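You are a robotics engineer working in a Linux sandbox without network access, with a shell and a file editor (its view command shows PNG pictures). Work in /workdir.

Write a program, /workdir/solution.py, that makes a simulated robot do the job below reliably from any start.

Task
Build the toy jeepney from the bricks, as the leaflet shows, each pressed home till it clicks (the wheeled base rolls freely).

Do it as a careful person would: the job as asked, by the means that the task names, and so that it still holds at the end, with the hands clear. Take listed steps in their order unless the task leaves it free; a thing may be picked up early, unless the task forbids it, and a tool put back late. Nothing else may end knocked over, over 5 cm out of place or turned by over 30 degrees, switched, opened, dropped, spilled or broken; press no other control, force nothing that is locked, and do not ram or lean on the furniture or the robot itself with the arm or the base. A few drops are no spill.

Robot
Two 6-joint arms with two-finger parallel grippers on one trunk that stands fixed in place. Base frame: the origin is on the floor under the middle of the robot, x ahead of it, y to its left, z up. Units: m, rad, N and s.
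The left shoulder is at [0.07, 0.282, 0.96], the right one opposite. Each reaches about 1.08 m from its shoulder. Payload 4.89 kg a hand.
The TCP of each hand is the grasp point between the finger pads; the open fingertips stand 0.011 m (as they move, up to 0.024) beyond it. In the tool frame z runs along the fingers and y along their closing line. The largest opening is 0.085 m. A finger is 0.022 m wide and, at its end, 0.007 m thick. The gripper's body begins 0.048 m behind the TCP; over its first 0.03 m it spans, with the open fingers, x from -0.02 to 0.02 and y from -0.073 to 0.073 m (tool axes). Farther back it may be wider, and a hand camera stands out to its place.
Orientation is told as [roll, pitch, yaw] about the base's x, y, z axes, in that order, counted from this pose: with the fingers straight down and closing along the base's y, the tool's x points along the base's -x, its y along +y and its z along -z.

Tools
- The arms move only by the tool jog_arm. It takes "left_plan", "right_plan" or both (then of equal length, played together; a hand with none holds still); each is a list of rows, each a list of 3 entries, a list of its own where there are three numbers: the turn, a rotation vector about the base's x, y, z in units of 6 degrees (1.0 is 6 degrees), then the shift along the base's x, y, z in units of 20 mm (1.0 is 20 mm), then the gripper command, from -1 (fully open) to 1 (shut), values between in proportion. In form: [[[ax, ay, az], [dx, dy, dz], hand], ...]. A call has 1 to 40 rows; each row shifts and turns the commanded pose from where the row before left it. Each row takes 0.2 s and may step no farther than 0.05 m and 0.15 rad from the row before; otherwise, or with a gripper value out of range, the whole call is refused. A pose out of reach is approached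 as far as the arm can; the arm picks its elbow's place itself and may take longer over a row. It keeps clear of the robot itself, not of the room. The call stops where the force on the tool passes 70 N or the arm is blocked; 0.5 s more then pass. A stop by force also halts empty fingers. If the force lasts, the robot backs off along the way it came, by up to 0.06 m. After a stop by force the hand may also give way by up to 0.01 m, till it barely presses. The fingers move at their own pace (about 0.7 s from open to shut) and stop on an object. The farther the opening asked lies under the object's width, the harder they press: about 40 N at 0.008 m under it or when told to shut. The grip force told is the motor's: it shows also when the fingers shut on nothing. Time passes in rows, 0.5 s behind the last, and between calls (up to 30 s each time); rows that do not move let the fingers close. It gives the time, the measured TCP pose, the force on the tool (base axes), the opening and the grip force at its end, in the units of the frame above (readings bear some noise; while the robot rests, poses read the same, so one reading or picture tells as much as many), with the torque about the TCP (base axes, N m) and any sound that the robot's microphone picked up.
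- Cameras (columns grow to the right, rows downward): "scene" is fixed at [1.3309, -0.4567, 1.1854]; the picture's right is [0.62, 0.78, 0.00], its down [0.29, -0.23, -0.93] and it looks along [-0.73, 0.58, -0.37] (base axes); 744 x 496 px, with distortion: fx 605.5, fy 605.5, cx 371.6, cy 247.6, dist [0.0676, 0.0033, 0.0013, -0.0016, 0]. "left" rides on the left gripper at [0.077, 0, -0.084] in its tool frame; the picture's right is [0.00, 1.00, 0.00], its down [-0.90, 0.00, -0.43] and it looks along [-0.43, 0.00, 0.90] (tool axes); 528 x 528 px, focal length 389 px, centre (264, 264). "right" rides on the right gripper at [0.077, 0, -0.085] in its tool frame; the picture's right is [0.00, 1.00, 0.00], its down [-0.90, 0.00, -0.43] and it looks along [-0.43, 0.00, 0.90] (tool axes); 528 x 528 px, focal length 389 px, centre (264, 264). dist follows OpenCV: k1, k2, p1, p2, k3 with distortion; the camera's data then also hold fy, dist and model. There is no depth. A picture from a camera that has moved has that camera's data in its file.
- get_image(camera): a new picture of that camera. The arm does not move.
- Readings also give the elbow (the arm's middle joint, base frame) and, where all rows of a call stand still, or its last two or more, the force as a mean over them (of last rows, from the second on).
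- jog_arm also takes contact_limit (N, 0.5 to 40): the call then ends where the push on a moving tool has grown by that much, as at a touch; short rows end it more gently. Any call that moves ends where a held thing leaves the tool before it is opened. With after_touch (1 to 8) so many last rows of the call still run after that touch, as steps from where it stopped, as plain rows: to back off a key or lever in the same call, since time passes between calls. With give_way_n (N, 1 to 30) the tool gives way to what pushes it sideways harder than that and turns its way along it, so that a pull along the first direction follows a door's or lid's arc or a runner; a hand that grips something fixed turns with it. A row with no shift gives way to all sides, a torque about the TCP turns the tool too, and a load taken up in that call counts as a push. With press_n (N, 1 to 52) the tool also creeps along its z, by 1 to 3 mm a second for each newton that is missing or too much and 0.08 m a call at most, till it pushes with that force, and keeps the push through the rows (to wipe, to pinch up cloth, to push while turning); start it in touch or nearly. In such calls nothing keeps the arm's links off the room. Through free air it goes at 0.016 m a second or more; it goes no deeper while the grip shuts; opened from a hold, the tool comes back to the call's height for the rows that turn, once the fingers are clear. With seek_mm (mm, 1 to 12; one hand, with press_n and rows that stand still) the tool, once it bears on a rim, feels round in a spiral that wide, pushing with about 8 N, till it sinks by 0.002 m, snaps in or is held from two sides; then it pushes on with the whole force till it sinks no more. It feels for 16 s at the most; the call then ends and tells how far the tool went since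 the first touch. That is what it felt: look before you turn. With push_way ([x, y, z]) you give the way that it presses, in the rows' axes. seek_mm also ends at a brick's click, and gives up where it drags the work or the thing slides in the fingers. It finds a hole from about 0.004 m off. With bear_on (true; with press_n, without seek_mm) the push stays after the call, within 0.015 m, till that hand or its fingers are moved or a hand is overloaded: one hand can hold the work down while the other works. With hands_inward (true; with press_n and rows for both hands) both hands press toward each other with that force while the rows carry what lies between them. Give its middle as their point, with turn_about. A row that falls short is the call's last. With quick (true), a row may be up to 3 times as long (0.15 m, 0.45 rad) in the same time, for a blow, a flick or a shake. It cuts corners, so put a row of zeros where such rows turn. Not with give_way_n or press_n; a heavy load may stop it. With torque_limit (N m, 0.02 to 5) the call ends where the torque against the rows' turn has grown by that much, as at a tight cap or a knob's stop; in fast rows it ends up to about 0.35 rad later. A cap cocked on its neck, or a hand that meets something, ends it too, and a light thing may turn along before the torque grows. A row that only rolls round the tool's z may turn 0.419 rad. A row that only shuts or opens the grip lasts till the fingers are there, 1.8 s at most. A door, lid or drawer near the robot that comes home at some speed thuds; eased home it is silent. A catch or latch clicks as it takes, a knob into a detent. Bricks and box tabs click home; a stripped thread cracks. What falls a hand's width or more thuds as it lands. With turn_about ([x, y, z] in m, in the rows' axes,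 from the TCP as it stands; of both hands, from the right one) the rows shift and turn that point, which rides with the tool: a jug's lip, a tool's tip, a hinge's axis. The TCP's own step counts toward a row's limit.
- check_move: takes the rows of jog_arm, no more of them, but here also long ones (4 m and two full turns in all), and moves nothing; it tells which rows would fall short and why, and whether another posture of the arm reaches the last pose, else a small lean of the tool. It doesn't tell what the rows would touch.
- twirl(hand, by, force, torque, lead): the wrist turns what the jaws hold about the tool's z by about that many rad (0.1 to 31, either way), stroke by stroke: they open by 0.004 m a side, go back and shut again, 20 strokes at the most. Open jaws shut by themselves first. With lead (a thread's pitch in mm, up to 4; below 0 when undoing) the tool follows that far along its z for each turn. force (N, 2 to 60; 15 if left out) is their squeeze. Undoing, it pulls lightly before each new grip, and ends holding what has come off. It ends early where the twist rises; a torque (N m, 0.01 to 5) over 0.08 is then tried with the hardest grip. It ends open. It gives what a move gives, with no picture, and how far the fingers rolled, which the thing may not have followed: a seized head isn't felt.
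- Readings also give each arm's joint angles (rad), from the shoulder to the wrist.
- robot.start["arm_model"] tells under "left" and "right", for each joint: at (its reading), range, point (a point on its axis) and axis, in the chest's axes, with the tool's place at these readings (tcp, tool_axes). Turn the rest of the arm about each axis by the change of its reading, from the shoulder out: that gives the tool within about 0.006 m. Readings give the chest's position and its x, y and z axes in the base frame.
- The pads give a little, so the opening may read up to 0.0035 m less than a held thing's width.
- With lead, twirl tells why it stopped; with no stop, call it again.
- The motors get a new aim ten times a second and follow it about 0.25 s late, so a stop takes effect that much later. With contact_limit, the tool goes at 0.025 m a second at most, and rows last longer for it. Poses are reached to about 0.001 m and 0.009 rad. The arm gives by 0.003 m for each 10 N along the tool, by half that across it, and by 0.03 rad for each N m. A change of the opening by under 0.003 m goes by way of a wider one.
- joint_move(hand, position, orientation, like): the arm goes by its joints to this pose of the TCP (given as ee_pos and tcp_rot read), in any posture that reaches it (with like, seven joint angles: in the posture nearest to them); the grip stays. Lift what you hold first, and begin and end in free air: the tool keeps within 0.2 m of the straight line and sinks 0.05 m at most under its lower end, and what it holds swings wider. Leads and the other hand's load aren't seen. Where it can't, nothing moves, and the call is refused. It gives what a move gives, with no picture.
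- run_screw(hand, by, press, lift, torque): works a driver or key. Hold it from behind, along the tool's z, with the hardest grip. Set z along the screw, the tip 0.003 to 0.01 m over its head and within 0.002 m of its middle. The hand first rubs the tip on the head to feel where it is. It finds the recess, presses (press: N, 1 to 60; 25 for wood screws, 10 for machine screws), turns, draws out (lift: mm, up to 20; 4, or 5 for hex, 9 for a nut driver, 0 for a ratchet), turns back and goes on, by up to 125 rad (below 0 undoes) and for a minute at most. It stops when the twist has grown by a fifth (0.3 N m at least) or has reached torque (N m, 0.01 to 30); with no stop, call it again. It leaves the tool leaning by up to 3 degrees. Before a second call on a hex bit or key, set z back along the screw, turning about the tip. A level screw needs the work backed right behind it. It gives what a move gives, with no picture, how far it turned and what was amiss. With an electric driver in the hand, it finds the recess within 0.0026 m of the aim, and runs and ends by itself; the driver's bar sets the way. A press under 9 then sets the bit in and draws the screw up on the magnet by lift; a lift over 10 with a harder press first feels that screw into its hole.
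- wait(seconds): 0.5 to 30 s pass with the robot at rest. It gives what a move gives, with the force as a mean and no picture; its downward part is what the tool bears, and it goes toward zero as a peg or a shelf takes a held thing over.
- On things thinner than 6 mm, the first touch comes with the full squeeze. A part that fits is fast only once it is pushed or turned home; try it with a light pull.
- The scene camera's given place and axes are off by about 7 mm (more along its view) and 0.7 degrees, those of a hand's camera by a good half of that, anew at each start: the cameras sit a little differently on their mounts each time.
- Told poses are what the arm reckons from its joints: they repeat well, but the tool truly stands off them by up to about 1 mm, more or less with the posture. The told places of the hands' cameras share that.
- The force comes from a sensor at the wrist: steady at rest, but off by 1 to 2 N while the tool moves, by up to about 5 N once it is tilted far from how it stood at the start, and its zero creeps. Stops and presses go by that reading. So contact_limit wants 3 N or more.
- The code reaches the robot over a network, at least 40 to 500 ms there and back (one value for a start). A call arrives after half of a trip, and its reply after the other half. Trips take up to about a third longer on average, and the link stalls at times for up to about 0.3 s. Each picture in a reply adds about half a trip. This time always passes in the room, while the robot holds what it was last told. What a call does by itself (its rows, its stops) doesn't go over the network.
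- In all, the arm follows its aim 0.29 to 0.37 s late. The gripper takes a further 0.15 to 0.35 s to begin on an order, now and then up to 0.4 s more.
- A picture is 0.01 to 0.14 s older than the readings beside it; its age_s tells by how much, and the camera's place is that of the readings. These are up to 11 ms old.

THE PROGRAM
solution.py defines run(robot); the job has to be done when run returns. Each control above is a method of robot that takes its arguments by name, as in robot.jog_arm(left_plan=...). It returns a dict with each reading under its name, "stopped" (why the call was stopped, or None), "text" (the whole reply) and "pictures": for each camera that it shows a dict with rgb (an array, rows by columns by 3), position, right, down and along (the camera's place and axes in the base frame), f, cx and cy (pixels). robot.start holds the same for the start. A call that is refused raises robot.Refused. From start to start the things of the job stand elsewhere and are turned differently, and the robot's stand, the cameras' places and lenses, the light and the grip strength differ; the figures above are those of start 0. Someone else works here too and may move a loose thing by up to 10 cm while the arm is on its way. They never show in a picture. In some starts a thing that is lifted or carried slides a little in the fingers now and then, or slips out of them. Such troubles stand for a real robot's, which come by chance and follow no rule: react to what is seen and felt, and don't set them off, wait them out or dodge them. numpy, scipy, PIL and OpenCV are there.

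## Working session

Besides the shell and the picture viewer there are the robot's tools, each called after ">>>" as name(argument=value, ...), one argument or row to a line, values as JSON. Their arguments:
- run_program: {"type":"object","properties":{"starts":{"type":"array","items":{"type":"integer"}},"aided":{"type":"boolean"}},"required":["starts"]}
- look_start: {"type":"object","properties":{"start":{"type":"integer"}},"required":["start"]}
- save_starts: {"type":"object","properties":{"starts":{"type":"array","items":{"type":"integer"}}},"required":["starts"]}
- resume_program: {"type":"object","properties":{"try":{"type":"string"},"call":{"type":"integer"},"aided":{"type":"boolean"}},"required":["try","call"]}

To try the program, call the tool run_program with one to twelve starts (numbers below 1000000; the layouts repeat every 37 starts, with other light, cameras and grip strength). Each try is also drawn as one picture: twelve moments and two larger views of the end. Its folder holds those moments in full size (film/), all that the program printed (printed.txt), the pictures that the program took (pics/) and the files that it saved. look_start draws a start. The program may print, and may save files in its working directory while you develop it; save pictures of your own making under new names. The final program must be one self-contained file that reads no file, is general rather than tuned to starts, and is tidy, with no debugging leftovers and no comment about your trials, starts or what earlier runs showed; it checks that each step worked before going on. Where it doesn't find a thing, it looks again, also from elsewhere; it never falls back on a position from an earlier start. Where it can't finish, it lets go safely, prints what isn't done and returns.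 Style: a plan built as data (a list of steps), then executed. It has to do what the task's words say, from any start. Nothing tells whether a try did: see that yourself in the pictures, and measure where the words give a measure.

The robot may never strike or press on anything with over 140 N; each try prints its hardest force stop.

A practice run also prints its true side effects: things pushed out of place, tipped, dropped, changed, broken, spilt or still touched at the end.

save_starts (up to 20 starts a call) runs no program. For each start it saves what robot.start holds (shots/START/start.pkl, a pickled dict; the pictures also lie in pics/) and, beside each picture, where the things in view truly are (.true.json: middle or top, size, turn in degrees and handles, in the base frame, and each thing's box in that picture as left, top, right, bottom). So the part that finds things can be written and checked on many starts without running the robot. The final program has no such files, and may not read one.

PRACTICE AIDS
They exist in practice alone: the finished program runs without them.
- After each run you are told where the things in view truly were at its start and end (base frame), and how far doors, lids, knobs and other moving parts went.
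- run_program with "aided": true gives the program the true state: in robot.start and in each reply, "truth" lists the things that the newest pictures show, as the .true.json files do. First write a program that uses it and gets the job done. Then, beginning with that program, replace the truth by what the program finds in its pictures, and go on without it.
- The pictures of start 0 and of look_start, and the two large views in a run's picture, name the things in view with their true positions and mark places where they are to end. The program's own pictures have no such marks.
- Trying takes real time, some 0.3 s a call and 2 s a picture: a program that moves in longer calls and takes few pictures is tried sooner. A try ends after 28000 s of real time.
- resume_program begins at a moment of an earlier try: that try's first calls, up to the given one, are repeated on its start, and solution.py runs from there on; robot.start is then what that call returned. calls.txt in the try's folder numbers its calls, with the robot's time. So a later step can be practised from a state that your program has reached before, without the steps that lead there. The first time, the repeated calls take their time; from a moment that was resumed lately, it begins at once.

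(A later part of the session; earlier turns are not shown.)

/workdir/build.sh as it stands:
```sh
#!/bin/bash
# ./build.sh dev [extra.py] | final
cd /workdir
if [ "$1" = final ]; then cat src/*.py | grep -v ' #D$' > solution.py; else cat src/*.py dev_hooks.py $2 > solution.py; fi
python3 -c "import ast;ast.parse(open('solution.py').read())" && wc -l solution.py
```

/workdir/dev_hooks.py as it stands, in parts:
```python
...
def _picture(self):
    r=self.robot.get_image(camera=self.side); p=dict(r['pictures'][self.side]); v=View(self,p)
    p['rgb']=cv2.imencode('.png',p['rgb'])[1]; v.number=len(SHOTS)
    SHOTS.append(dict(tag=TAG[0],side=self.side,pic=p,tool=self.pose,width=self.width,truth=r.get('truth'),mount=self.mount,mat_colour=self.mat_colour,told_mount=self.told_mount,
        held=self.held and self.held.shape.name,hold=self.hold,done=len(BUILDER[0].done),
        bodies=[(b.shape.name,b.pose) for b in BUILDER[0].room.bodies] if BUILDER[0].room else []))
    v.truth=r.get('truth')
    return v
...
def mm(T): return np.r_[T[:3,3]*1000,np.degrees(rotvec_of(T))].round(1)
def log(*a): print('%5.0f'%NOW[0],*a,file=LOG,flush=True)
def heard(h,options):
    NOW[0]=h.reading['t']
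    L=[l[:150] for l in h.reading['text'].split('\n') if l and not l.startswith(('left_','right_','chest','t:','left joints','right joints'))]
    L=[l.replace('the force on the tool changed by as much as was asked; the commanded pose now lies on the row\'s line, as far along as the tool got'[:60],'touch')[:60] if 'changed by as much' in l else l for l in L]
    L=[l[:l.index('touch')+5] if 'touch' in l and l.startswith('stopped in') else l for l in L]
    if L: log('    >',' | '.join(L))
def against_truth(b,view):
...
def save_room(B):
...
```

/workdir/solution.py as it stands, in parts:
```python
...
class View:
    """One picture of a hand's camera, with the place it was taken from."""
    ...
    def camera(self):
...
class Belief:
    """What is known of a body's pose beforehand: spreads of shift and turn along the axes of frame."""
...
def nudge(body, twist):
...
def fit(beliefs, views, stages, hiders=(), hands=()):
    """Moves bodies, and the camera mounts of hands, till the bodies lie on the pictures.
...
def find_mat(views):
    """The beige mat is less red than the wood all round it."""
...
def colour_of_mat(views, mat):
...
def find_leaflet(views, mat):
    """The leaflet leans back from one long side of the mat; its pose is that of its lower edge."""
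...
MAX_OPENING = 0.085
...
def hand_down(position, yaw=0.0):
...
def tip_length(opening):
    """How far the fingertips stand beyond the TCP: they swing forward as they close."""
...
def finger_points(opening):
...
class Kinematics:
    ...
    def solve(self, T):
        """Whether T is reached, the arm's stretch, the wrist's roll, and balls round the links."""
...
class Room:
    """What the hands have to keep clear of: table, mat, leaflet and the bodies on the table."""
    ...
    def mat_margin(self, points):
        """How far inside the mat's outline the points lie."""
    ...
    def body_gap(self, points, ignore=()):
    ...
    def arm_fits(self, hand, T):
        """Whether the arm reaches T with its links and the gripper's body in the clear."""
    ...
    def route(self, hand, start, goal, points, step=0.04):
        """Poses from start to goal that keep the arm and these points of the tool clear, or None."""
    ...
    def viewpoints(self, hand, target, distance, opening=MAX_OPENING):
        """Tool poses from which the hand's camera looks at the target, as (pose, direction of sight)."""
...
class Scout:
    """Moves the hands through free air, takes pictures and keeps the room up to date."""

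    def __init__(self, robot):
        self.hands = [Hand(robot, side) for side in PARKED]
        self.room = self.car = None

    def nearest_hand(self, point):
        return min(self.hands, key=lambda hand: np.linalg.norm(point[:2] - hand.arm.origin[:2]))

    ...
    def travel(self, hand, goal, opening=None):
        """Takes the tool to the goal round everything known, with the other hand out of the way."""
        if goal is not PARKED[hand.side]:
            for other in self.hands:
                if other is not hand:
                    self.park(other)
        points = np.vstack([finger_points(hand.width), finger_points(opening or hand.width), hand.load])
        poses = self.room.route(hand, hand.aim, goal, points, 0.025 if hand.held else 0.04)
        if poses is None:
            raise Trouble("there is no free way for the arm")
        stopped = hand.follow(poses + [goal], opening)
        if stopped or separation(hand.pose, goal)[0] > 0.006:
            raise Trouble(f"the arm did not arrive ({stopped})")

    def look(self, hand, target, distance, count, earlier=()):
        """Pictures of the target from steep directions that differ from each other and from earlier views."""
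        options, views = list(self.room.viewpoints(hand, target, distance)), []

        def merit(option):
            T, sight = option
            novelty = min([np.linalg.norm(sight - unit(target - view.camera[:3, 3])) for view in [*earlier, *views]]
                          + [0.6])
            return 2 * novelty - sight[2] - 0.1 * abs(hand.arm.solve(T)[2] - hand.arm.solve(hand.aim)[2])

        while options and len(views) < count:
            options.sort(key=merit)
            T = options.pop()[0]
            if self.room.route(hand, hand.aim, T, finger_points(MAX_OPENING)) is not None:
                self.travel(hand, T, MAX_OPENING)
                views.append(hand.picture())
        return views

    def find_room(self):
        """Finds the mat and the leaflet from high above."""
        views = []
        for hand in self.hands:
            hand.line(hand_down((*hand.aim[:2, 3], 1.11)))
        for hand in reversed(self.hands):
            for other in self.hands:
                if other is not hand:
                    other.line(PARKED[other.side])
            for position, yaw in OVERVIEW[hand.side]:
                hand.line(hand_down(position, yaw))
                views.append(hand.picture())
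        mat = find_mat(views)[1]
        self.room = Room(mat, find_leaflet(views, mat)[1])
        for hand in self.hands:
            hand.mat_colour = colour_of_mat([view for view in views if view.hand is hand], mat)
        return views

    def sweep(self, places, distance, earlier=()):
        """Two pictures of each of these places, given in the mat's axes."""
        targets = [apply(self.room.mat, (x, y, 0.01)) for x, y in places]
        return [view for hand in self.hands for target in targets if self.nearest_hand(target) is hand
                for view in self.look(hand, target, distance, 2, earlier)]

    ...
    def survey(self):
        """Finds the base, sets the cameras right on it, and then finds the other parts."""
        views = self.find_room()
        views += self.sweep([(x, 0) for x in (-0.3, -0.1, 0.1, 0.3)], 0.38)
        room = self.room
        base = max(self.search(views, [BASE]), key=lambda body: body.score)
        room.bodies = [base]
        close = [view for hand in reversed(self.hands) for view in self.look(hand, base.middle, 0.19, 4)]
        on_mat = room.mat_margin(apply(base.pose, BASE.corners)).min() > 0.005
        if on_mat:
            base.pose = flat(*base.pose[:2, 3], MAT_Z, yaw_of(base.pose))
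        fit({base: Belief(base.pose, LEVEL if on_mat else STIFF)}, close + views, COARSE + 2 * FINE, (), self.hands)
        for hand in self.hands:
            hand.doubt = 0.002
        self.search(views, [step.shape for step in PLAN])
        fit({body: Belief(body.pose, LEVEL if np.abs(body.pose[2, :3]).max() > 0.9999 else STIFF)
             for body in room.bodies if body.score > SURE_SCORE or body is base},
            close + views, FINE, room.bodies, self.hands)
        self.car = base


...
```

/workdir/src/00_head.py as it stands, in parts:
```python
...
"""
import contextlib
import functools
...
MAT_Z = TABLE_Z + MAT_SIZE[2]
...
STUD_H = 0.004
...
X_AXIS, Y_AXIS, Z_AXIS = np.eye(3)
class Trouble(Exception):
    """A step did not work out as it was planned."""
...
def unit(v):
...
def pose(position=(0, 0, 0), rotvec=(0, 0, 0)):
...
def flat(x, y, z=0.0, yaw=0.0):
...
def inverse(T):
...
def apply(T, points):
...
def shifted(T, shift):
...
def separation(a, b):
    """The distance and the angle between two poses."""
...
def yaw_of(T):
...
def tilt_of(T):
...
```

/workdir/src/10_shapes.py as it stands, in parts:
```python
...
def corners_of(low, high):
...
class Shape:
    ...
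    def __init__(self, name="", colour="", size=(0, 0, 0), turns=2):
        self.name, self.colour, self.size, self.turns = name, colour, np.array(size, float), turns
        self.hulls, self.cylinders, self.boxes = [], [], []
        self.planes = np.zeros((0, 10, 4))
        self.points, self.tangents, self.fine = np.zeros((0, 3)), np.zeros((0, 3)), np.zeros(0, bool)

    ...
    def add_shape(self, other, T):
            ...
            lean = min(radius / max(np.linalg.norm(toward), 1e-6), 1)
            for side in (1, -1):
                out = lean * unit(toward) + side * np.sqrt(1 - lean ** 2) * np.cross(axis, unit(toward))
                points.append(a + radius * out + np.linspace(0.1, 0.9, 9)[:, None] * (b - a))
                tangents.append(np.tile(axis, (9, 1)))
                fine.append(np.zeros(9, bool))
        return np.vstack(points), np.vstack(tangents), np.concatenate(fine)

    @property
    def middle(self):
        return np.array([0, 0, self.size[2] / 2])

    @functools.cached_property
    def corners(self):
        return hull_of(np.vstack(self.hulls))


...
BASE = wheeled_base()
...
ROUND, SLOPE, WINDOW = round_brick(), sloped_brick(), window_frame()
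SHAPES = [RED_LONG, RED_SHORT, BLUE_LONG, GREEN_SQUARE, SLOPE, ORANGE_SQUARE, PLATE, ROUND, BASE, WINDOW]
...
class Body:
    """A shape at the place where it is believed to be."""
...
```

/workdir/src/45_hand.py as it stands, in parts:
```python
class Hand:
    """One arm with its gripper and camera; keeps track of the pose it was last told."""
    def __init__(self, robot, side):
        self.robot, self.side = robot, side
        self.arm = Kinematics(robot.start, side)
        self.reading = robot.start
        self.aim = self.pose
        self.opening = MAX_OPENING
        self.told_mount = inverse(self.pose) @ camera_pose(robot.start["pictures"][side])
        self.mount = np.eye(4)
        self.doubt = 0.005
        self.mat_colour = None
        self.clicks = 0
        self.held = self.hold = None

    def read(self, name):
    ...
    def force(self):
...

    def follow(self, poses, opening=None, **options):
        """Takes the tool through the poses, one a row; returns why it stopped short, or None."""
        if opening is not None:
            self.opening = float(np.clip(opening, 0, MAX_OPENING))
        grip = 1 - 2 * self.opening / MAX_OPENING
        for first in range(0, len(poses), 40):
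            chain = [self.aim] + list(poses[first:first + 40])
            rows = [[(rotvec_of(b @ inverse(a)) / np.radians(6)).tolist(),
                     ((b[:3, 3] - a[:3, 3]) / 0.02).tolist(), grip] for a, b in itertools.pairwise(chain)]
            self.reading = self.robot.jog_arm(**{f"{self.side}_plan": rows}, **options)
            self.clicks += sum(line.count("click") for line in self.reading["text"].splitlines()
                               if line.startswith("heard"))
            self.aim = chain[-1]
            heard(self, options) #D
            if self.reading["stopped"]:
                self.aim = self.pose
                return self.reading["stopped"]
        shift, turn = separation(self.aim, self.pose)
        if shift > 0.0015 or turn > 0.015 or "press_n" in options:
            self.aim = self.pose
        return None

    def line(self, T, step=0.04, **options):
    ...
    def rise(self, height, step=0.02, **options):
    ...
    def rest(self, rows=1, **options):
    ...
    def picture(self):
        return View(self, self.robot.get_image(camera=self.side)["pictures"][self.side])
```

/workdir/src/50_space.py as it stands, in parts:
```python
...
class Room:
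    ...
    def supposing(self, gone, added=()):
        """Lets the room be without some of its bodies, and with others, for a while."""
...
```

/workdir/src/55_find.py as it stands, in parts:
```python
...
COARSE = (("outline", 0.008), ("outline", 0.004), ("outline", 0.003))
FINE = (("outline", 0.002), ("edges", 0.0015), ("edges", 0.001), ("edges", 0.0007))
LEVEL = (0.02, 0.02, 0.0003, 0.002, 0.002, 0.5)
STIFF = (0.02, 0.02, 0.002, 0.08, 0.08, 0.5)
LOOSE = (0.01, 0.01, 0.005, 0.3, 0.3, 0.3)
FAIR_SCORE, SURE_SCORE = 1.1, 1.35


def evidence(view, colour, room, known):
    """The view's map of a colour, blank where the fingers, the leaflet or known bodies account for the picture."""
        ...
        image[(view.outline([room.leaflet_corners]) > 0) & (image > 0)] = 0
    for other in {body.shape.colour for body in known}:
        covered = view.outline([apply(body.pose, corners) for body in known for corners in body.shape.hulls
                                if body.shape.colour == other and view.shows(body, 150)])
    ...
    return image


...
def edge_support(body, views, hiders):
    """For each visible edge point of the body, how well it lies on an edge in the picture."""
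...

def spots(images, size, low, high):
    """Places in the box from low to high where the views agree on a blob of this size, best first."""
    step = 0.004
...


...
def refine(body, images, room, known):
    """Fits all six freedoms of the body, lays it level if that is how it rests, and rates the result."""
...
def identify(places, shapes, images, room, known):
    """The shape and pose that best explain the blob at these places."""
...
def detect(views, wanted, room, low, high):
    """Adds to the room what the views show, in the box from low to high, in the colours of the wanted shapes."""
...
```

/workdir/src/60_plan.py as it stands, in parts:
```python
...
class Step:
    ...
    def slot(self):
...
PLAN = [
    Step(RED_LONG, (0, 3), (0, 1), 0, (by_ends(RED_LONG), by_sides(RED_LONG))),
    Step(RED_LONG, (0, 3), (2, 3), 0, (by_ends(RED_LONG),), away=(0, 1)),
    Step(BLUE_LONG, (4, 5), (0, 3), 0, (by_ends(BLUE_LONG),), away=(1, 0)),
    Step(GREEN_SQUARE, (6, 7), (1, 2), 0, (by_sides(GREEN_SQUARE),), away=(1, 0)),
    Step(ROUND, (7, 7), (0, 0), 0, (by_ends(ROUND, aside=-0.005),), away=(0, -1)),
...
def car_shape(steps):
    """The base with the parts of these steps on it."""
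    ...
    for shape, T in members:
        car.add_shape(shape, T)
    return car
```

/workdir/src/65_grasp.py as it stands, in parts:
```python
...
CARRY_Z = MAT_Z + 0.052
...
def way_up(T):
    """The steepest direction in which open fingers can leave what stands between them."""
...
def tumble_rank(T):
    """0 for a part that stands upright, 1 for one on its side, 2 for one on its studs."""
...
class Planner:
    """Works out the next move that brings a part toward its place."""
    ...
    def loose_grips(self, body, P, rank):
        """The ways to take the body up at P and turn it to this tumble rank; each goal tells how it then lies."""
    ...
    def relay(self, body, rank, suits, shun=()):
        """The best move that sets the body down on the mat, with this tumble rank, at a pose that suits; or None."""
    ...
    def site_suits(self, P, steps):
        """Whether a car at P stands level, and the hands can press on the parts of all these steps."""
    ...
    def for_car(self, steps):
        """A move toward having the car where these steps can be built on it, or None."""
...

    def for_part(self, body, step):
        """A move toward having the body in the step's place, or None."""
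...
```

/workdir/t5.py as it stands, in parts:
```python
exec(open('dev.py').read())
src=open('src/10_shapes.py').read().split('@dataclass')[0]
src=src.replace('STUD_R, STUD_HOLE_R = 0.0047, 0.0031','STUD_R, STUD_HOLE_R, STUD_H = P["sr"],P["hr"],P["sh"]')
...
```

```bash
cd /workdir && python3 - <<'EOF'
s=open('src/65_grasp.py').read()
s=s.replace('''    def for_part(self, body, step):''','''    def for_later(self):
        """A move that takes a part out of the way before the growing car shuts it in, or None."""
        for body in self.room.bodies:
            def within_reach(P):
                with self.room.supposing(self.room.bodies, [Body(FINISHED, self.car.pose)]):
                    return next(self.loose_grips(body, P, tumble_rank(P)), None)

            if 0 < np.linalg.norm(body.middle - self.car.middle) < 0.2 and not within_reach(body.pose):
                return self.relay(body, tumble_rank(body.pose), within_reach)
        return None

    def for_part(self, body, step):''')
open('src/65_grasp.py','w').write(s)

s=open('src/60_plan.py').read()
s=s.replace('''        car.add_shape(shape, T)
    return car
''','''        car.add_shape(shape, T)
    car.members = members
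    return car


FINISHED = car_shape(PLAN)
''')
open('src/60_plan.py','w').write(s)

s=open('src/10_shapes.py').read()
s=s.replace('''        self.hulls, self.cylinders, self.boxes = [], [], []
''','''        self.hulls, self.cylinders, self.boxes = [], [], []
        self.members = [(self, np.eye(4))]
''')
s=s.replace('''    @property
    def boxes(self):
        return [(self.pose''','''    @property
    def members(self):
        return [Body(shape, self.pose @ T) for shape, T in self.shape.members]

    @property
    def boxes(self):
        return [(self.pose''')
open('src/10_shapes.py','w').write(s)

s=open('src/55_find.py').read()
s=s.replace('''    for other in {body.shape.colour for body in known}:
''','''    known = [member for body in known for member in body.members]
    for other in {body.shape.colour for body in known}:
''')
s=s.replace('''def spots(''','''def track(body, view, belief, hiders, twists):
    """Follows a body that may have shifted by about one of the twists; returns how well it then lies on the picture."""
    hiders = [other for other in hiders if other is not body]

    def attempt(twist, stages):
        trial = Body(body.shape, belief.pose)
        nudge(trial, (np.reshape(twist, (2, 3)) @ belief.frame[:3, :3].T).ravel())
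        fit({trial: Belief(trial.pose, belief.spreads, belief.frame)}, [view], stages, hiders)
        trial.score = edge_support(trial, [view], hiders).mean()
        return trial

    best = attempt(np.zeros(6), FINE[1:])
    if best.score < GOOD_SUPPORT:
        trials = [attempt(sign * np.array(twist), stages) for twist in twists for sign in (1, -1)
                  for stages in (FINE[1:], COARSE + FINE)]
        best = max([best] + [trial for trial in trials if trial.score > best.score + 0.04], key=lambda b: b.score)
    body.pose = best.pose
    return best.score


def spots(''')
s=s.replace("FAIR_SCORE, SURE_SCORE = 1.1, 1.35\n","FAIR_SCORE, SURE_SCORE = 1.1, 1.35\nFAIR_SUPPORT, GOOD_SUPPORT = 0.45, 0.7\n")
open('src/55_find.py','w').write(s)

s=open('src/45_hand.py').read()
s=s.replace('''            self.reading = self.robot.jog_arm(**{f"{self.side}_plan": rows}, **options)
            self.clicks += sum(line.count("click") for line in self.reading["text"].splitlines()
                               if line.startswith("heard"))
            self.aim = chain[-1]
            heard(self, options) #D
            if self.reading["stopped"]:
                self.aim = self.pose
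                return self.reading["stopped"]
''','''            self.reading = self.listen(self.robot.jog_arm(**{f"{self.side}_plan": rows}, **options))
            stopped = self.reading["stopped"]
            self.aim = self.pose if stopped else chain[-1]
            heard(self, options) #D
            if self.held and (self.width < self.held_width - 0.004 or "left the tool" in (stopped or "")):
                raise Trouble(f"the {self.held.shape.name} slipped")
            if stopped:
                return stopped
''')
s=s.replace('''    def follow(self''','''    def listen(self, reply):
        self.clicks += sum(line.count("click") for line in reply.get("text", "").splitlines() if line.startswith("heard"))
        return reply

    def follow(self''')
s=s.replace("self.held = self.hold = None","self.held = self.hold = self.held_width = None")
s=s.replace('View(self, self.robot.get_image(camera=self.side)["pictures"][self.side])','View(self, self.listen(self.robot.get_image(camera=self.side))["pictures"][self.side])')
open('src/45_hand.py','w').write(s)
s=open('dev_hooks.py').read()
s=s.replace("r=self.robot.get_image(camera=self.side);","r=self.listen(self.robot.get_image(camera=self.side));")
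s=s.replace("if L: log('    >',' | '.join(L))","if L: log('    >',' | '.join(L)[:130],'w %.1f'%(h.width*1000))")
open('dev_hooks.py','w').write(s)
EOF
cat > src/70_scout.py <<'EOF'
# ---------------------------------------------------------------- looking round

OVERVIEW = {"left": (((0.45, 0.25, 1.10), 0.0), ((0.65, 0.10, 1.10), 0.87)),
            "right": (((0.50, -0.05, 1.10), 0.52), ((0.78, -0.12, 1.08), 0.35))}
PARKED = {"left": hand_down((0.40, 0.45, 1.12)), "right": hand_down((0.40, -0.45, 1.12))}
# Places to look at, in the mat's axes, and from how far.
SWEEPS = (([(x, 0) for x in (-0.3, -0.1, 0.1, 0.3)], 0.38),
          (list(itertools.product((-0.4, -0.2, 0, 0.2, 0.4), (-0.14, 0.1))), 0.27))


class Scout:
    """Moves the hands through free air, takes pictures and keeps the room up to date."""

    def __init__(self, robot):
        self.hands = [Hand(robot, side) for side in PARKED]
        self.room = self.car = None

    def hands_near(self, point):
        return sorted(self.hands, key=lambda hand: np.linalg.norm(point[:2] - hand.arm.origin[:2]))

    def park(self, hand):
        if separation(hand.aim, PARKED[hand.side])[0] > 0.02:
            self.travel(hand, PARKED[hand.side])

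    def travel(self, hand, goal, opening=None):
        """Takes the tool to the goal round everything known, with the other hand out of the way."""
        if goal is not PARKED[hand.side]:
            for other in self.hands:
                if other is not hand:
                    self.park(other)
        points = np.vstack([finger_points(hand.width), finger_points(opening or hand.width), hand.load])
        poses = self.room.route(hand, hand.aim, goal, points, 0.025 if hand.held else 0.04)
        if poses is None:
            raise Trouble("there is no free way for the arm")
        stopped = hand.follow(poses + [goal], opening)
        if stopped or separation(hand.pose, goal)[0] > 0.006:
            raise Trouble(f"the arm did not arrive ({stopped})")

    def look(self, hand, target, distance, count, earlier=()):
        """Pictures of the target from steep directions that differ from each other and from earlier views."""
        options, views = list(self.room.viewpoints(hand, target, distance)) if count > 0 else [], []

        def merit(option):
            T, sight = option
            novelty = min([np.linalg.norm(sight - unit(target - view.camera[:3, 3])) for view in [*earlier, *views]]
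                          + [0.6])
            return 2 * novelty - sight[2] - 0.1 * abs(hand.arm.solve(T)[2] - hand.arm.solve(hand.aim)[2])

        while options and len(views) < count:
            options.sort(key=merit)
            T = options.pop()[0]
            if self.room.route(hand, hand.aim, T, finger_points(MAX_OPENING)) is not None:
                self.travel(hand, T, MAX_OPENING)
                views.append(hand.picture())
        return views

    def views_of(self, target, distance, count, earlier=()):
        """Pictures of the target by the nearer hand; failing that by the other one, or from farther off."""
        views = []
        for farther, hand in itertools.product((0, 0.06, 0.13), self.hands_near(target)):
            views += self.look(hand, target, distance + farther, count - len(views), [*earlier, *views])
        return views

    def sweep(self, places, distance, earlier=()):
        """Two pictures of each of these places, given in the mat's axes."""
        targets = [apply(self.room.mat, (x, y, 0.01)) for x, y in places]
        return [view for target in sorted(targets, key=lambda target: -target[1])
                for view in self.views_of(target, distance, 2, earlier)]

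    def search(self, views, shapes):
        corners = apply(self.room.mat, corners_of((-0.5, -0.32, 0.006), (0.5, 0.3, 0.04)))
        return detect(views, shapes, self.room, corners.min(axis=0), corners.max(axis=0))

    def seek(self, shape, near=None, also=()):
        """Finds one more body of this shape: round the point where it was, or else anywhere on the table."""
        log("seek", shape.name, near) #D
        wanted, views = [shape, *also], []

        def best_of(found):
            log("  found", [(b.shape.name, round(b.score, 2), against_truth(b, views[-1])) for b in found]) #D
            return max((body for body in found if body.shape is shape), key=lambda body: body.score, default=None)

        for distance in (0.3, 0.24) if near is not None else ():
            target = np.r_[near[:2], MAT_Z + 0.02]
            views += self.views_of(target, distance, 3, views)
            on_car = self.car in self.room.bodies and np.linalg.norm(target - self.car.middle) < 0.13
            height = 0.02 + (self.car.shape.size[2] if on_car else 0)
            found = best_of(detect(views, [shape], self.room, target - (0.15, 0.15, 0.023), target + (0.15, 0.15, height)))
            if found:
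                return found
        for places, distance in SWEEPS:
            views += self.sweep(places, distance, views)
            found = best_of(self.search(views, wanted))
            if found:
                return found
        raise Trouble(f"the {shape.name} is nowhere to be seen")

    def inspect(self, body):
        """Looks at the body from close by; returns what stands there now, or None."""
        room, colour = self.room, body.shape.colour
        shapes = [shape for shape in SHAPES if shape.colour == colour] or [body.shape]
        views, best = [], body
        for count in (2, 1):
            views += self.views_of(body.middle, 0.17 + 0.2 * (body.shape.size[2] - 0.02), count, views)
            with room.supposing([body]):
                images = {view: evidence(view, colour, room, room.bodies) for view in views}
                options = [Body(best.shape, best.pose), identify([body.middle], shapes, images, room, room.bodies)]
                best = max(options, key=lambda option: refine(option, images, room, room.bodies))
            log("inspect", views[-1].number, best.shape.name, [round(float(o.score), 2) for o in options], against_truth(best, views[-1])) #D
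            if not 0.9 < best.score < SURE_SCORE + 0.1:
                break
        room.bodies.remove(body)
        if best.score < FAIR_SCORE:
            return None
        room.bodies.append(best)
        return best

    def find_car(self):
        """Makes sure of where the car stands."""
        shape, near = self.car.shape, self.car.middle
        for _ in range(3):
            self.car = self.car if self.car in self.room.bodies else self.seek(shape, near)
            self.room.bodies = [body for body in self.room.bodies if body is self.car or body.shape is not shape]
            car = self.inspect(self.car)
            if car:
                self.car = car
                return
        raise Trouble("the car cannot be made out")

    def find_room(self):
        """Finds the mat and the leaflet from high above."""
        views = []
        for hand in self.hands:
            hand.line(hand_down((*hand.aim[:2, 3], 1.11)))
        for hand in reversed(self.hands):
            for other in self.hands:
                if other is not hand:
                    other.line(PARKED[other.side])
            for position, yaw in OVERVIEW[hand.side]:
                hand.line(hand_down(position, yaw))
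                views.append(hand.picture())
        mat = find_mat(views)[1]
        self.room = Room(mat, find_leaflet(views, mat)[1])
        for hand in self.hands:
            hand.mat_colour = colour_of_mat([view for view in views if view.hand is hand], mat)
        return views

    def calibrate(self, base):
        """Sets the mounts of both cameras right on the base; returns the pictures taken for it."""
        views = [view for hand in reversed(self.hands) for view in self.look(hand, base.middle, 0.19, 4)]
        on_mat = self.room.mat_margin(apply(base.pose, BASE.corners)).min() > 0.005
        if on_mat:
            base.pose = flat(*base.pose[:2, 3], MAT_Z, yaw_of(base.pose))
        return views, Belief(base.pose, LEVEL if on_mat else STIFF)

    def survey(self):
        """Finds the base, sets the cameras right on it, and then finds the other parts."""
        views = self.find_room()
        views += self.sweep(*SWEEPS[0])
        room = self.room
        base = max(self.search(views, [BASE]), key=lambda body: body.score, default=None) or self.seek(BASE)
        room.bodies = [base]
        close, belief = self.calibrate(base)
        fit({base: belief}, close + views, COARSE + 2 * FINE, (), self.hands)
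        log("calibrated", [round(edge_support(base, [v], []).mean(), 2).item() for v in close]) #D
        for hand in self.hands:
            hand.doubt = 0.002
        self.search(views, [step.shape for step in PLAN])
        fit({body: Belief(body.pose, LEVEL if np.abs(body.pose[2, :3]).max() > 0.9999 else STIFF)
             for body in room.bodies if body.score > SURE_SCORE or body is base},
            close + views, FINE, room.bodies, self.hands)
        self.car = base


EOF
cat > src/80_build.py <<'EOF'
# ---------------------------------------------------------------- building

# How far a body may be off what is believed of it, and the shifts and turns at which it is looked for again.
RESTING = (0.002, 0.002, 0.0003, 0.003, 0.003, 0.03), [(0.003, 0, 0, 0, 0, 0), (0, 0.003, 0, 0, 0, 0)]
ROLLING = (0.004, 0.004, 0.0005, 0.005, 0.005, 0.05), [(0.004, 0, 0, 0, 0, 0), (0, 0.003, 0, 0, 0, 0)]
PERCHED = (0.002, 0.002, 0.002, 0.05, 0.05, 0.05), [(0, 0, 0.003, 0, 0, 0), (0.003, 0, 0, 0, 0, 0)]
HELD = ((0.002, 0.0007, 0.002, 0.012, 0.05, 0.012),
        [(0.004, 0, 0, 0, 0, 0), (0, 0, 0.004, 0, 0, 0), (0, 0, 0, 0, 0.2, 0), (0, 0, 0, 0, 0.45, 0)])
TOUCH_N, PRESS_N = 4, 45
MOVES_PER_PART = 12


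class Builder(Scout):
    """Carries out the moves, and checks each of them."""

    def __init__(self, robot):
        super().__init__(robot)
        self.done = []

    def follow_up(self, body, view, doubt, frame):
        """Renews the body's pose from the view; returns whether the view shows it there."""
        hiders = self.room.bodies + [hand.held for hand in self.hands if hand.held]
        before = body.pose #D
        support = track(body, view, Belief(body.pose, doubt[0], frame), hiders, doubt[1])
        log("   track", view.number, body.shape.name.split()[-1], "%.2f" % support, mm(inverse(before) @ body.pose), against_truth(body, view) if support < GOOD_SUPPORT else "") #D
        return support > FAIR_SUPPORT

    def gauge(self, hand):
        """Measures how the held part sits in the fingers; returns the view."""
        body, view = hand.held, hand.picture()
        body.pose = view.tool @ hand.hold
        if not self.follow_up(body, view, HELD, view.tool):
            raise Trouble(f"the {body.shape.name} is not seen in the fingers")
        hand.hold = inverse(view.tool) @ body.pose
        return view

    def pick(self, move):
        hand, body = move.hand, move.body
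        body.pose = move.start
        up = way_up(body.pose @ move.tool)
        self.travel(hand, shifted(body.pose @ move.tool, 0.045 * up), move.opening)
        if not self.follow_up(body, hand.picture(), RESTING, body.pose if tumble_rank(body.pose) == 0 else np.eye(4)):
            body.pose = move.start
            raise Trouble(f"the {body.shape.name} is no longer where it was")
        move.start, T = body.pose, body.pose @ move.tool
        hand.line(shifted(T, 0.038 * up))
        if hand.line(T, 0.005, contact_limit=TOUCH_N + 1) and separation(hand.pose, T)[0] > 0.002:
            raise Trouble("the fingers met something on the way down")
        hand.rest(opening=0)
        log("  width %.1f of %.1f" % (hand.width * 1000, move.width * 1000), hand.read("finger_force")) #D
        if not -0.004 < hand.width - move.width < 0.002:
            raise Trouble(f"the fingers did not close on the {body.shape.name}")
        self.room.bodies.remove(body)
        hand.held, hand.hold, hand.held_width = body, inverse(move.tool), hand.width
        hand.rise(max(CARRY_Z - apply(body.pose, body.shape.corners)[:, 2].min(), 0.02))
        self.gauge(hand)

    def let_go(self, hand, spare):
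        """Opens the fingers a little and draws them off the part, which is then a body of the room again."""
        body, hand.held = hand.held, None
        body.pose = hand.pose @ hand.hold
        self.room.bodies.append(body)
        hand.rest(opening=hand.held_width + spare)
        hand.line(shifted(hand.aim, 0.045 * way_up(hand.aim)), 0.015)

    def lower(self, hand, T):
        """Brings the held part down from above T till it touches, and lets go."""
        if not hand.line(shifted(T, -0.012 * Z_AXIS), 0.004, contact_limit=TOUCH_N):
            hand.line(shifted(hand.aim, -0.02 * Z_AXIS), 0.004, contact_limit=TOUCH_N)
        log("  set down", mm(inverse(T) @ hand.pose)) #D
        self.let_go(hand, 0.008)

    def set_down(self, hand, goal):
        self.travel(hand, shifted(goal @ inverse(hand.hold), (CARRY_Z - MAT_Z) * Z_AXIS))
        with contextlib.suppress(Trouble):
            self.gauge(hand)
        hand.line(shifted(goal @ inverse(hand.hold), 0.04 * Z_AXIS))
        self.lower(hand, goal @ inverse(hand.hold))

    def offset(self, body, step):
        """How far the body is off its slot: sideways at most, and in height at most."""
        feet = corners_of((*-body.shape.size[:2] / 2, 0), (*body.shape.size[:2] / 2, 0)) * (body.shape is not ROUND)
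        gaps = apply(inverse(self.car.pose @ step.slot) @ body.pose, feet) - feet
        log("  offset", mm(inverse(self.car.pose @ step.slot) @ body.pose), "side %.1f high %.1f" % (1000 * np.abs(gaps[:, :2]).max(), 1000 * gaps[:, 2].max())) #D
        return np.abs(gaps[:, :2]).max(), gaps[:, 2].max()

    def sight(self, hand, step):
        """Measures the held part and the car in one picture, and makes sure that the hold still serves."""
        view = self.gauge(hand)
        if not self.follow_up(self.car, view, ROLLING, self.car.pose):
            raise Trouble("the car is no longer where it was")
        T = self.car.pose @ step.slot @ inverse(hand.hold)
        fingers = apply(T, finger_points(hand.width))
        if T[2, 2] > -0.93 or not self.room.arm_fits(hand, T) or self.room.body_gap(fingers) < -0.0015:
            raise Trouble(f"the {step.shape.name} sits badly in the fingers")
        return view

    def set_on(self, hand, step):
        """Sets the held part on its studs."""
        def over(height, away):
            return self.car.pose @ flat(*np.multiply(away, step.away), height) @ step.slot @ inverse(hand.hold)

        high = self.car.shape.size[2] + STUD_H + 0.016 - step.slot[2, 3]
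        self.travel(hand, over(high, 0.003))
        self.sight(hand, step)
        hand.line(over(high - 0.006, 0.003))
        hand.line(over(0.0075, 0.002), 0.005, contact_limit=TOUCH_N)
        for away in (0.0002, 0.0007, 0.0012):
            lag = inverse(self.sight(hand, step).tool) @ hand.aim
            hand.line(over(0.0065, away) @ lag)
            hand.line(over(-0.001, away) @ lag, 0.001, contact_limit=TOUCH_N)
            self.sight(hand, step)
            sideways, height = self.offset(hand.held, step)
            if hand.clicks or (sideways < 0.002 and height < 0.0052):
                return
            hand.rise(0.005)
        raise Trouble(f"the {step.shape.name} does not go onto its studs")

    def press(self, hand, force):
        """Presses straight down, harder and harder, till a click or up to this force."""
        clicks = hand.clicks
        for level in [*np.arange(9, force - 3, 9), force]:
            hand.rest(5, press_n=float(level), push_way=[0, 0, -1], bear_on=True)
            log("  press %.0f" % level, hand.force, hand.clicks) #D
            if hand.clicks > clicks:
                break
        hand.rest(2, press_n=float(level), push_way=[0, 0, -1])
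        log("  eased", hand.read("ft_force"), hand.clicks) #D

    def press_with_tips(self, hand, step, tool):
        """Presses on the top of a part that sits on its studs, with the fingers shut."""
        T = self.car.pose @ step.slot @ tool
        T[2, 3] += step.shape.size[2] + STUD_H + tip_length(0) - tool[2, 3]
        hand.line(shifted(T, 0.02 * Z_AXIS))
        hand.rest(opening=0)
        hand.line(shifted(T, -0.002 * Z_AXIS), 0.003, contact_limit=TOUCH_N)
        self.press(hand, PRESS_N)
        hand.rise(0.03)
        hand.rest(opening=0.06)

    def mount(self, move, step):
        """Takes the held part to its slot and presses it home."""
        hand, body = move.hand, move.body
        hand.clicks = 0
        self.set_on(hand, step)
        if not hand.clicks:
            self.press(hand, 0.6 * float(hand.read("finger_force")))
        self.let_go(hand, 0.005)
        for presses in range(4):
            view = hand.picture()
            if not (self.follow_up(self.car, view, ROLLING, self.car.pose)
                    and self.follow_up(body, view, PERCHED, body.pose)):
                break
            sideways, height = self.offset(body, step)
            if sideways < 0.002 and height < 0.0015 and (hand.clicks or presses == 3):
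                self.room.bodies.remove(body)
                self.done.append(step)
                self.car.shape = car_shape(self.done)
                return
            if sideways > 0.003 or presses == 3:
                break
            self.press_with_tips(hand, step, move.tool)
            body.pose = self.car.pose @ step.slot
        raise Trouble(f"the {step.shape.name} did not go home")

    def missing(self):
        """The shapes that are still needed and not known to lie anywhere."""
        needed = collections.Counter(step.shape for step in PLAN[len(self.done):])
        return list((needed - collections.Counter(body.shape for body in self.room.bodies)).elements())

    def obtain(self, shape, shunned):
        """A loose part of this shape that has just been seen from close by."""
        seen = []
        for _ in range(8):
            bodies = [body for body in self.room.bodies if body.shape.colour == shape.colour and body not in seen
                      and (body.shape is shape or body.score < SURE_SCORE + 0.1 or shape.colour == "green")]
            guess = min(bodies, default=None, key=lambda body: (
                body.shape is not shape, any(np.linalg.norm(body.middle - point) < 0.01 for point in shunned),
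                np.linalg.norm(body.middle - self.car.middle)))
            body = guess and self.inspect(guess)
            if body and body.shape is shape:
                return body
            seen.append(body)
            if not guess or (not body and shape in self.missing()):
                self.seek(shape, guess and guess.middle, self.missing())
        raise Trouble(f"no {shape.name} can be made out")

    def choose(self, body, step):
        """The next move for this step, or None."""
        planner, steps = Planner(self.room, self.hands, self.car), PLAN[len(self.done):]
        return (not planner.site_suits(self.car.pose, steps) and planner.for_car(steps)
                or step.shape is WINDOW and planner.for_later() or planner.for_part(body, step))

    def back_off(self, move):
        """Frees the hand after trouble: puts back what it holds, or looks for what it has lost."""
        hand, body = move.hand, move.body
        if hand.held and hand.width > hand.held_width - 0.004:
            with contextlib.suppress(Trouble):
                hand.rise(0.02)
                self.set_down(hand, move.start)
        if hand.held and hand.width > hand.held_width - 0.004:
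            with contextlib.suppress(Trouble):
                self.lower(hand, shifted(hand.aim, (MAT_Z - (hand.aim @ hand.hold)[2, 3]) * Z_AXIS))
        hand.held, where = None, hand.pose[:3, 3]
        hand.rest(opening=max(hand.opening, hand.width + 0.005))
        hand.line(shifted(hand.aim, max(CARRY_Z + 0.03 - where[2], 0.03) * way_up(hand.aim)), 0.015)
        self.find_car()
        if body not in self.room.bodies and body.shape is not self.car.shape:
            self.seek(body.shape, where, self.missing())

    def add(self, step):
        """Brings the step's part onto the car, by way of the mat where one grip won't do."""
        shunned, reason = [], ""
        for _ in range(MOVES_PER_PART):
            body = self.obtain(step.shape, shunned)
            move = self.choose(body, step)
            if move and move.body is self.car:
                self.find_car()
                move = self.choose(body, step)
            elif move and move.body is not body:
                self.inspect(move.body)
                move = self.choose(body, step)
            if not move:
                reason = f"no hand can take the {step.shape.name} to its place"
                log("TROUBLE", reason) #D
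                if any(np.linalg.norm(body.middle - point) < 0.01 for point in shunned):
                    break
                shunned.append(body.middle)
                continue
            log("move", move.body.shape.name, move.hand.side, "direct" if move.goal is None else mm(move.goal), "tool tilt %.0f" % np.degrees(np.pi - tilt_of(move.start @ move.tool))) #D
            try:
                self.pick(move)
                if move.goal is None:
                    self.mount(move, step)
                    return
                self.set_down(move.hand, move.goal)
                if move.body is self.car:
                    self.find_car()
            except Trouble as trouble:
                reason = str(trouble)
                log("TROUBLE", reason) #D
                self.back_off(move)
        raise Trouble(reason)


EOF
sed -i 's/^import contextlib/import collections\nimport contextlib/' src/00_head.py
cat > src/90_run.py <<'EOF'
def run(robot):
    builder = Builder(robot)
    builder.survey()
    save_room(builder) #D
    for step in PLAN:
        log("STEP", PLAN.index(step), step.shape.name) #D
        builder.add(step)
    for hand in builder.hands:
        builder.park(hand)
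EOF
./build.sh dev; python3 -m pyflakes solution.py 2>&1 | head
```

```text
1936 solution.py
python3.13: No module named pyflakes
```

>>> run_program(
  starts=[0,2,4],
  aided=true,
)

```text
start 0: the program ran to its end; ended at 534 s after 271 calls; force stops 0; side effects: jeepney on the floor; jeepney on the floor; jeepney on the floor; jeepney on the floor; jeepney on the floor; jeepney on the floor; picture: runs/014_start0/film.png
truly, at the start (base frame, m): dark grey wheeled base middle [0.624, 0.081, 0.747], turned 71.0 degrees; red two-by-four brick middle [0.731, 0.01, 0.741], turned 92.0 degrees; red two-by-four brick middle [0.878, 0.062, 0.741], turned -94.0 degrees; blue two-by-four brick middle [0.699, 0.265, 0.741], turned -92.0 degrees; green two-by-two brick middle [0.519, 0.217, 0.741], turned -17.0 degrees; yellow round brick middle [0.749, 0.234, 0.741], turned -106.0 degrees; yellow round brick middle [1.042, 0.145, 0.732], turned 131.0 degrees; green two-by-two sloped brick middle [0.322, 0.073, 0.732], turned 105.0 degrees; white one-by-four window frame middle [0.913, 0.185, 0.75], turned 175.0 degrees; white one-by-four window frame middle [0.397, 0.0, 0.75], turned 13.0 degrees; white one-by-four window frame middle [0.423, 0.296, 0.75], turned -179.0 degrees; yellow two-by-six building plate middle [0.489, 0.064, 0.734], turned -5.0 degrees; yellow two-by-six building plate middle [0.738, 0.16, 0.734], turned 106.0 degrees; orange two-by-two brick middle [0.583, 0.227, 0.741], turned 90.0 degrees; red one-by-two brick middle [0.447, 0.258, 0.741], turned 108.0 degrees; jeepney leaflet middle [0.664, 0.431, 0.853], turned 2.0 degrees
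truly, at the end (base frame, m): dark grey wheeled base middle [0.775, -0.293, 0.038], turned 149.0 degrees; yellow round brick middle [1.042, 0.145, 0.732], turned 131.0 degrees; green two-by-two sloped brick middle [0.322, 0.073, 0.732], turned 105.0 degrees; white one-by-four window frame middle [0.914, 0.185, 0.75], turned 175.0 degrees; white one-by-four window frame middle [0.398, 0.0, 0.75], turned 13.0 degrees; white one-by-four window frame middle [0.424, 0.296, 0.75], turned -179.0 degrees; yellow two-by-six building plate middle [0.49, 0.064, 0.734], turned -5.0 degrees; yellow two-by-six building plate middle [0.739, 0.16, 0.734], turned 106.0 degrees; orange two-by-two brick middle [0.584, 0.227, 0.741], turned 90.0 degrees; red one-by-two brick middle [0.448, 0.258, 0.741], turned 108.0 degrees; beige project board middle [0.666, 0.15, 0.724], turned 0.0 degrees
truly, parts that move: toy wheel turns from 0 (shut) to 360 (open) degrees: -0 at the start, -41.5 to 1.6 on the way, -2.1 at the end
if self.car in self.room.bodies else self.seek(shape, near)
                                                             ~~~~~~~~~^^^^^^^^^^^^^
  File "solution.py", line 1566, in seek
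    raise Trouble(f"the {shape.name} is nowhere to be seen")
<run_path>.Trouble: the jeepney is nowhere to be seen

done 4 cpu 145

start 2: the program ran to its end; ended at 1138 s after 538 calls; force stops 0; side effects: none; picture: runs/014_start2/film.png
truly, at the start (base frame, m): dark grey wheeled base middle [0.708, 0.118, 0.747], turned 135.0 degrees; red two-by-four brick middle [0.73, -0.06, 0.741], turned 62.0 degrees; red two-by-four brick middle [0.845, -0.279, 0.741], turned -27.0 degrees; blue two-by-four brick middle [0.874, -0.115, 0.741], turned 97.0 degrees; green two-by-two brick middle [0.646, 0.224, 0.741], turned 97.0 degrees; yellow round brick middle [0.725, -0.158, 0.741], turned 78.0 degrees; yellow round brick middle [0.616, -0.115, 0.741], turned -71.0 degrees; green two-by-two sloped brick middle [0.568, 0.068, 0.741], turned -106.0 degrees; white one-by-four window frame middle [0.68, -0.131, 0.75], turned -154.0 degrees; white one-by-four window frame middle [0.549, 0.236, 0.75], turned 32.0 degrees; white one-by-four window frame middle [0.48, 0.097, 0.75], turned -151.0 degrees; yellow two-by-six building plate middle [0.449, 0.224, 0.725], turned -142.0 degrees; yellow two-by-six building plate middle [0.64, -0.001, 0.734], turned 117.0 degrees; orange two-by-two brick middle [0.622, 0.285, 0.741], turned -137.0 degrees; red one-by-two brick middle [0.579, 0.201, 0.741], turned 99.0 degrees; beige project board middle [0.718, -0.011, 0.724], turned -45.0 degrees
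truly, at the end (base frame, m): dark grey wheeled base middle [0.77, 0.061, 0.747], turned 135.0 degrees; red two-by-four brick middle [0.804, 0.05, 0.773], turned -45.0 degrees; red two-by-four brick middle [0.781, 0.027, 0.773], turned -45.0 degrees; blue two-by-four brick middle [0.759, 0.073, 0.773], turned -135.0 degrees; yellow round brick middle [0.713, 0.084, 0.773], turned 29.0 degrees; yellow round brick middle [0.747, 0.118, 0.773], turned 6.0 degrees; green two-by-two sloped brick middle [0.736, 0.095, 0.792], turned 135.0 degrees; white one-by-four window frame middle [0.809, 0.056, 0.801], turned 135.0 degrees; white one-by-four window frame middle [0.775, 0.022, 0.802], turned 135.0 degrees; white one-by-four window frame middle [0.753, 0.078, 0.801], turned 45.0 degrees; yellow two-by-six building plate middle [0.77, 0.039, 0.824], turned -45.0 degrees; yellow two-by-six building plate middle [0.792, 0.061, 0.824], turned 135.0 degrees; orange two-by-two brick middle [0.792, 0.039, 0.837], turned 135.0 degrees; red one-by-two brick middle [0.753, 0.079, 0.837], turned -135.0 degrees
truly, parts that move: toy wheel turns from 0 (shut) to 360 (open) degrees: 0 at the start, -327.9 to 2.4 on the way, -327.7 at the end
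done 14 cpu 166

start 4: the program ran to its end; ended at 1258 s after 647 calls; force stops 0; side effects: none; picture: runs/014_start4/film.png
truly, at the start (base frame, m): dark grey wheeled base middle [0.688, 0.103, 0.747], turned 165.0 degrees; red two-by-four brick middle [1.014, -0.006, 0.732], turned 145.0 degrees; red two-by-four brick middle [0.886, 0.069, 0.741], turned 123.0 degrees; blue two-by-four brick middle [0.636, -0.037, 0.741], turned -178.0 degrees; green two-by-two brick middle [0.418, 0.115, 0.741], turned 106.0 degrees; yellow round brick middle [0.603, 0.015, 0.741], turned 138.0 degrees; yellow round brick middle [0.756, -0.078, 0.732], turned 40.0 degrees; green two-by-two sloped brick middle [0.567, 0.22, 0.741], turned 169.0 degrees; white one-by-four window frame middle [0.806, 0.108, 0.75], turned -49.0 degrees; white one-by-four window frame middle [0.717, -0.025, 0.75], turned 145.0 degrees; white one-by-four window frame middle [0.334, -0.079, 0.741], turned 173.0 degrees; yellow two-by-six building plate middle [0.684, 0.218, 0.734], turned -9.0 degrees; yellow two-by-six building plate middle [0.506, -0.018, 0.734], turned 130.0 degrees; orange two-by-two brick middle [0.567, 0.104, 0.741], turned -66.0 degrees; red one-by-two brick middle [0.552, 0.167, 0.741], turned 94.0 degrees; jeepney leaflet middle [0.685, 0.381, 0.853], turned -2.0 degrees
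truly, at the end (base frame, m): dark grey wheeled base middle [0.712, 0.096, 0.747], turned 164.0 degrees; red two-by-four brick middle [0.738, 0.072, 0.773], turned -16.0 degrees; red two-by-four brick middle [0.747, 0.103, 0.773], turned 164.0 degrees; blue two-by-four brick middle [0.696, 0.101, 0.773], turned -106.0 degrees; green two-by-two brick middle [0.666, 0.11, 0.773], turned 74.0 degrees; yellow round brick middle [0.665, 0.135, 0.773], turned -136.0 degrees; yellow round brick middle [0.651, 0.089, 0.773], turned -5.0 degrees; green two-by-two sloped brick middle [0.666, 0.11, 0.792], turned 164.0 degrees; white one-by-four window frame middle [0.749, 0.111, 0.801], turned -16.0 degrees; white one-by-four window frame middle [0.736, 0.064, 0.802], turned 164.0 degrees; white one-by-four window frame middle [0.689, 0.103, 0.801], turned -106.0 degrees; yellow two-by-six building plate middle [0.723, 0.077, 0.824], turned -16.0 degrees; yellow two-by-six building plate middle [0.732, 0.107, 0.824], turned 164.0 degrees; orange two-by-two brick middle [0.743, 0.088, 0.837], turned -106.0 degrees; red one-by-two brick middle [0.689, 0.103, 0.837], turned 74.0 degrees; jeepney leaflet middle [0.685, 0.381, 0.853], turned -2.0 degrees
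truly, parts that move: toy wheel turns from 0 (shut) to 360 (open) degrees: -0 at the start, -97.8 to -0 on the way, -95.3 at the end; white chest top drawer slides from 0 (shut) to 300 (open) mm: 0 at the start, 0 to 0 on the way, 0 at the end
done 14 cpu 168
```

```bash
cd /workdir && cp solution.py /tmp/sol_014.py
sed -n '/STEP 4/,$p' runs/014_start0/log.txt | cut -c1-150 | head -50
```

```text
  297 STEP 4 yellow round brick
  303 inspect 54 yellow round brick [1.54, 1.54] err [ 0.3  0.1 -0.6] tilt 0
  303 move yellow round brick left direct tool tilt 0
  306    track 55 brick 0.60 [ 0.2 -0.3 -0.  -0.  -0.  -0. ] err [ 0.6  0.3 -0.6] tilt 0
  312   width 15.7 of 15.5 39.8
  313    track 56 brick 0.72 [-0.2 -0.2 -0.5 -0.1 -0.1  0. ] 
  316    track 57 brick 0.69 [-0.1  0.  -0.3  0.6 -0.  -0. ] err [-0.2  0.5  0.1] tilt 1
  316    track 57 jeepney 0.74 [ 0.1  0.  -0.3  0.   0.   0. ] 
  320    track 58 brick 0.67 [-0.   0.2  0.   0.1 -0.  -0. ] err [ 0.1 -0.  -0.4] tilt 0
  320    track 58 jeepney 0.73 [-0.2 -0.3  0.  -0.   0.  -0. ] 
  324     > stopped in row 6 (left hand): touch w 15.7
  324    track 59 brick 0.70 [ 0.   0.1  0.1  0.1 -0.  -0. ] 
  324    track 59 jeepney 0.73 [-0.   0.3 -0.  -0.1  0.  -0. ] 
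  324   offset [ 0.1 -0.3  4.6  0.3 -0.  -0.2] side 0.3 high 4.6
  326   press 9 [-1.9  0.6  8.5] 0
  328   press 18 [-3.8  1.8 15.9] 0
  330   press 24 [-4.2  2.4 22.3] 0
  331   eased [-3.7  1.3 24.1] 0
  335    track 60 jeepney 0.72 [ 1.7  1.  -0.1  0.1  0.  -1.8] 
  335    track 60 brick 0.71 [1.  0.3 2.8 0.3 1.6 0. ] 
  335   offset [-0.2 -0.1  1.9  0.2  1.7  1.6] side 0.2 high 1.9
  344     > stopped in row 9 (left hand): touch w 0.0
  346   press 9 [-2.2  1.1  8.2] 0
  348   press 18 [-0.8  0.6  4.2] 0
  349     > heard: thud w 0.0
  349   press 27 [0.  0.3 1.1] 0
  351   press 36 [-5.8  2.4 18.9] 0
  353   press 45 [-13.2   5.2  43.7] 0
  354   eased [-13.4   5.   44.5] 0
  357    track 61 jeepney 0.05 [ 0.1  0.  -0.  -0.   0.  -0.1] err [-150.7  373.8  708.7] tilt 180
  357 TROUBLE the yellow round brick did not go home
  368 inspect 63 jeepney [0.04, 0.04] err [-150.4  373.8  708.8] tilt 180
  368 seek jeepney [0.6 0.1 0.8]
  386   found []
  401   found []
  439   found []
  534   found []
  534 Traceback (most recent call last):
  File "solution.py", line 1878, in add
    self.mount(move, step)
    ~~~~~~~~~~^^^^^^^^^^^^
  File "solution.py", line 1808, in mount
    raise Trouble(f"the {step.shape.name} did not go home")
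<run_path>.Trouble: the yellow round brick did not go home

During handling of the above exception, another exception occurred:

Traceback (most recent call last):
  File "solution.py", line 1933, in run
    try: _run(robot)
```

```bash
cd /workdir && for s in 2 4; do echo "== $s"; grep 'STEP\|TROUBLE\|press \|click\|seek\|found\|offset' runs/014_start$s/log.txt | python3 -c "
import sys,re
out=''
for l in sys.stdin:
    l=l[6:].strip()
    if l.startswith('STEP'): print(out); out=l[5:22]+':'
    elif l.startswith('press'): out+=' p'+l.split()[1]
    elif l.startswith('>'): out+=' '+('CLICK'*l.count('click'))
    elif l.startswith('offset'): out+=' ('+l.split('side ')[1].replace(' high ','/')+')'
    else: out+=' {'+l[:70]+'}'
print(out)
"; done
```

```text
== 2

0 red two-by-four: (0.1/3.6) p9 p18 CLICK p24 (0.2/0.2)
1 red two-by-four: (0.1/3.5) p9 p18 CLICK p24 (0.1/-0.1)
2 blue two-by-fou: (1.0/4.3) p9 p18 p24 (1.2/4.3) p9 p18 p27 p36 p45 (1.3/4.2) p9 p18 p27 p36 p45 (0.2/3.9) p9 p18 p27 CLICK p36 (0.1/0.3)
3 green two-by-tw: (0.5/3.8) p9 CLICK p18 (0.5/0.6)
4 yellow round br: {TROUBLE the yellow round brick is no longer where it was} {seek yellow round brick [ 0.6 -0.1  0.7]} {found [('yellow round brick', np.float64(1.42), 'err [ 0.3 -0.1 -0.5] } (0.1/1.3) CLICK p9 (0.3/0.0)
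5 yellow round br: (0.6/5.1) p9 p18 p24 {TROUBLE the yellow round brick did not go home} {seek jeepney [0.7 0.1 0.8]} {found [('jeepney', np.float64(1.72), 'err [-0.3 -0.1 -0.4] tilt 0')]} (1.0/4.8) p9 CLICK p18 (0.2/0.4)
6 green sloped br: (0.2/3.6) p9 CLICK p18 (0.5/0.8)
7 white window fr: (0.2/3.6) p9 CLICK p18 (0.4/0.3)
8 white window fr: (0.1/3.4) p9 CLICK p18 (0.2/0.1)
9 white window fr: (0.1/3.4) p9 CLICK p18 (0.2/0.5)
10 yellow two-by-: (0.1/3.4) p9 CLICK p18 (0.0/0.1)
11 yellow two-by-: {TROUBLE the fingers did not close on the yellow two-by-six plate} (0.1/3.7) p9 p18 p24 (0.4/1.7) p9 CLICK p18 (0.2/0.0)
12 orange two-by-: (0.2/3.5) p9 CLICK p18 (0.1/0.5)
13 red one-by-two: (0.8/2.2) CLICK p9 (0.5/-0.8)
== 4

0 red two-by-four: (0.2/3.4) p12 (0.2/3.1) p9 p18 CLICK p27 (0.2/0.1)
1 red two-by-four: (0.2/3.3) p12 (0.2/2.9) p9 p18 CLICK p27 (0.2/-0.0)
2 blue two-by-fou: (0.3/3.6) p12 (0.4/3.0) p9 p18 CLICK p27 (0.5/0.0)
3 green two-by-tw: (0.3/3.4) CLICK p12 (0.2/0.5)
4 yellow round br: (0.3/1.5) CLICK p12 (0.2/0.6)
5 yellow round br: (0.1/1.8) CLICK p12 (0.3/-0.0)
6 green sloped br: (0.2/3.1) CLICK p12 (0.3/0.4)
7 white window fr: (0.1/3.3) p12 (0.1/0.4) CLICK p9 (0.1/-0.1)
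8 white window fr: (0.1/3.3) p11 (0.1/0.8) CLICK p9 (0.1/0.3)
9 white window fr: {seek white window frame None} {found [('white window frame', np.float64(1.11), 'err [ -2.8 -11.8 -13.} {seek white window frame [ 1.  -0.2  0.7]} {found []} {found []} {found []} {found [('white window frame', np.float64(1.42), 'err [-0.5 -0.7  0.8] } (0.3/3.2) p12 (0.3/2.8) p9 CLICK p18 (0.2/0.1)
10 yellow two-by-: {TROUBLE the fingers did not close on the yellow two-by-six plate} (0.2/3.1) p12 (0.1/2.8) p9 p18 CLICK p27 (0.1/-0.1)
11 yellow two-by-: {TROUBLE the fingers did not close on the yellow two-by-six plate} {TROUBLE the fingers did not close on the yellow two-by-six plate} (0.1/3.6) p12 (0.1/3.1) p9 p18 CLICK p27 (0.1/0.0)
12 orange two-by-: (0.1/3.6) CLICK p12 (0.2/0.7)
13 red one-by-two: (0.2/2.5) CLICK p9 (0.3/0.2)
```

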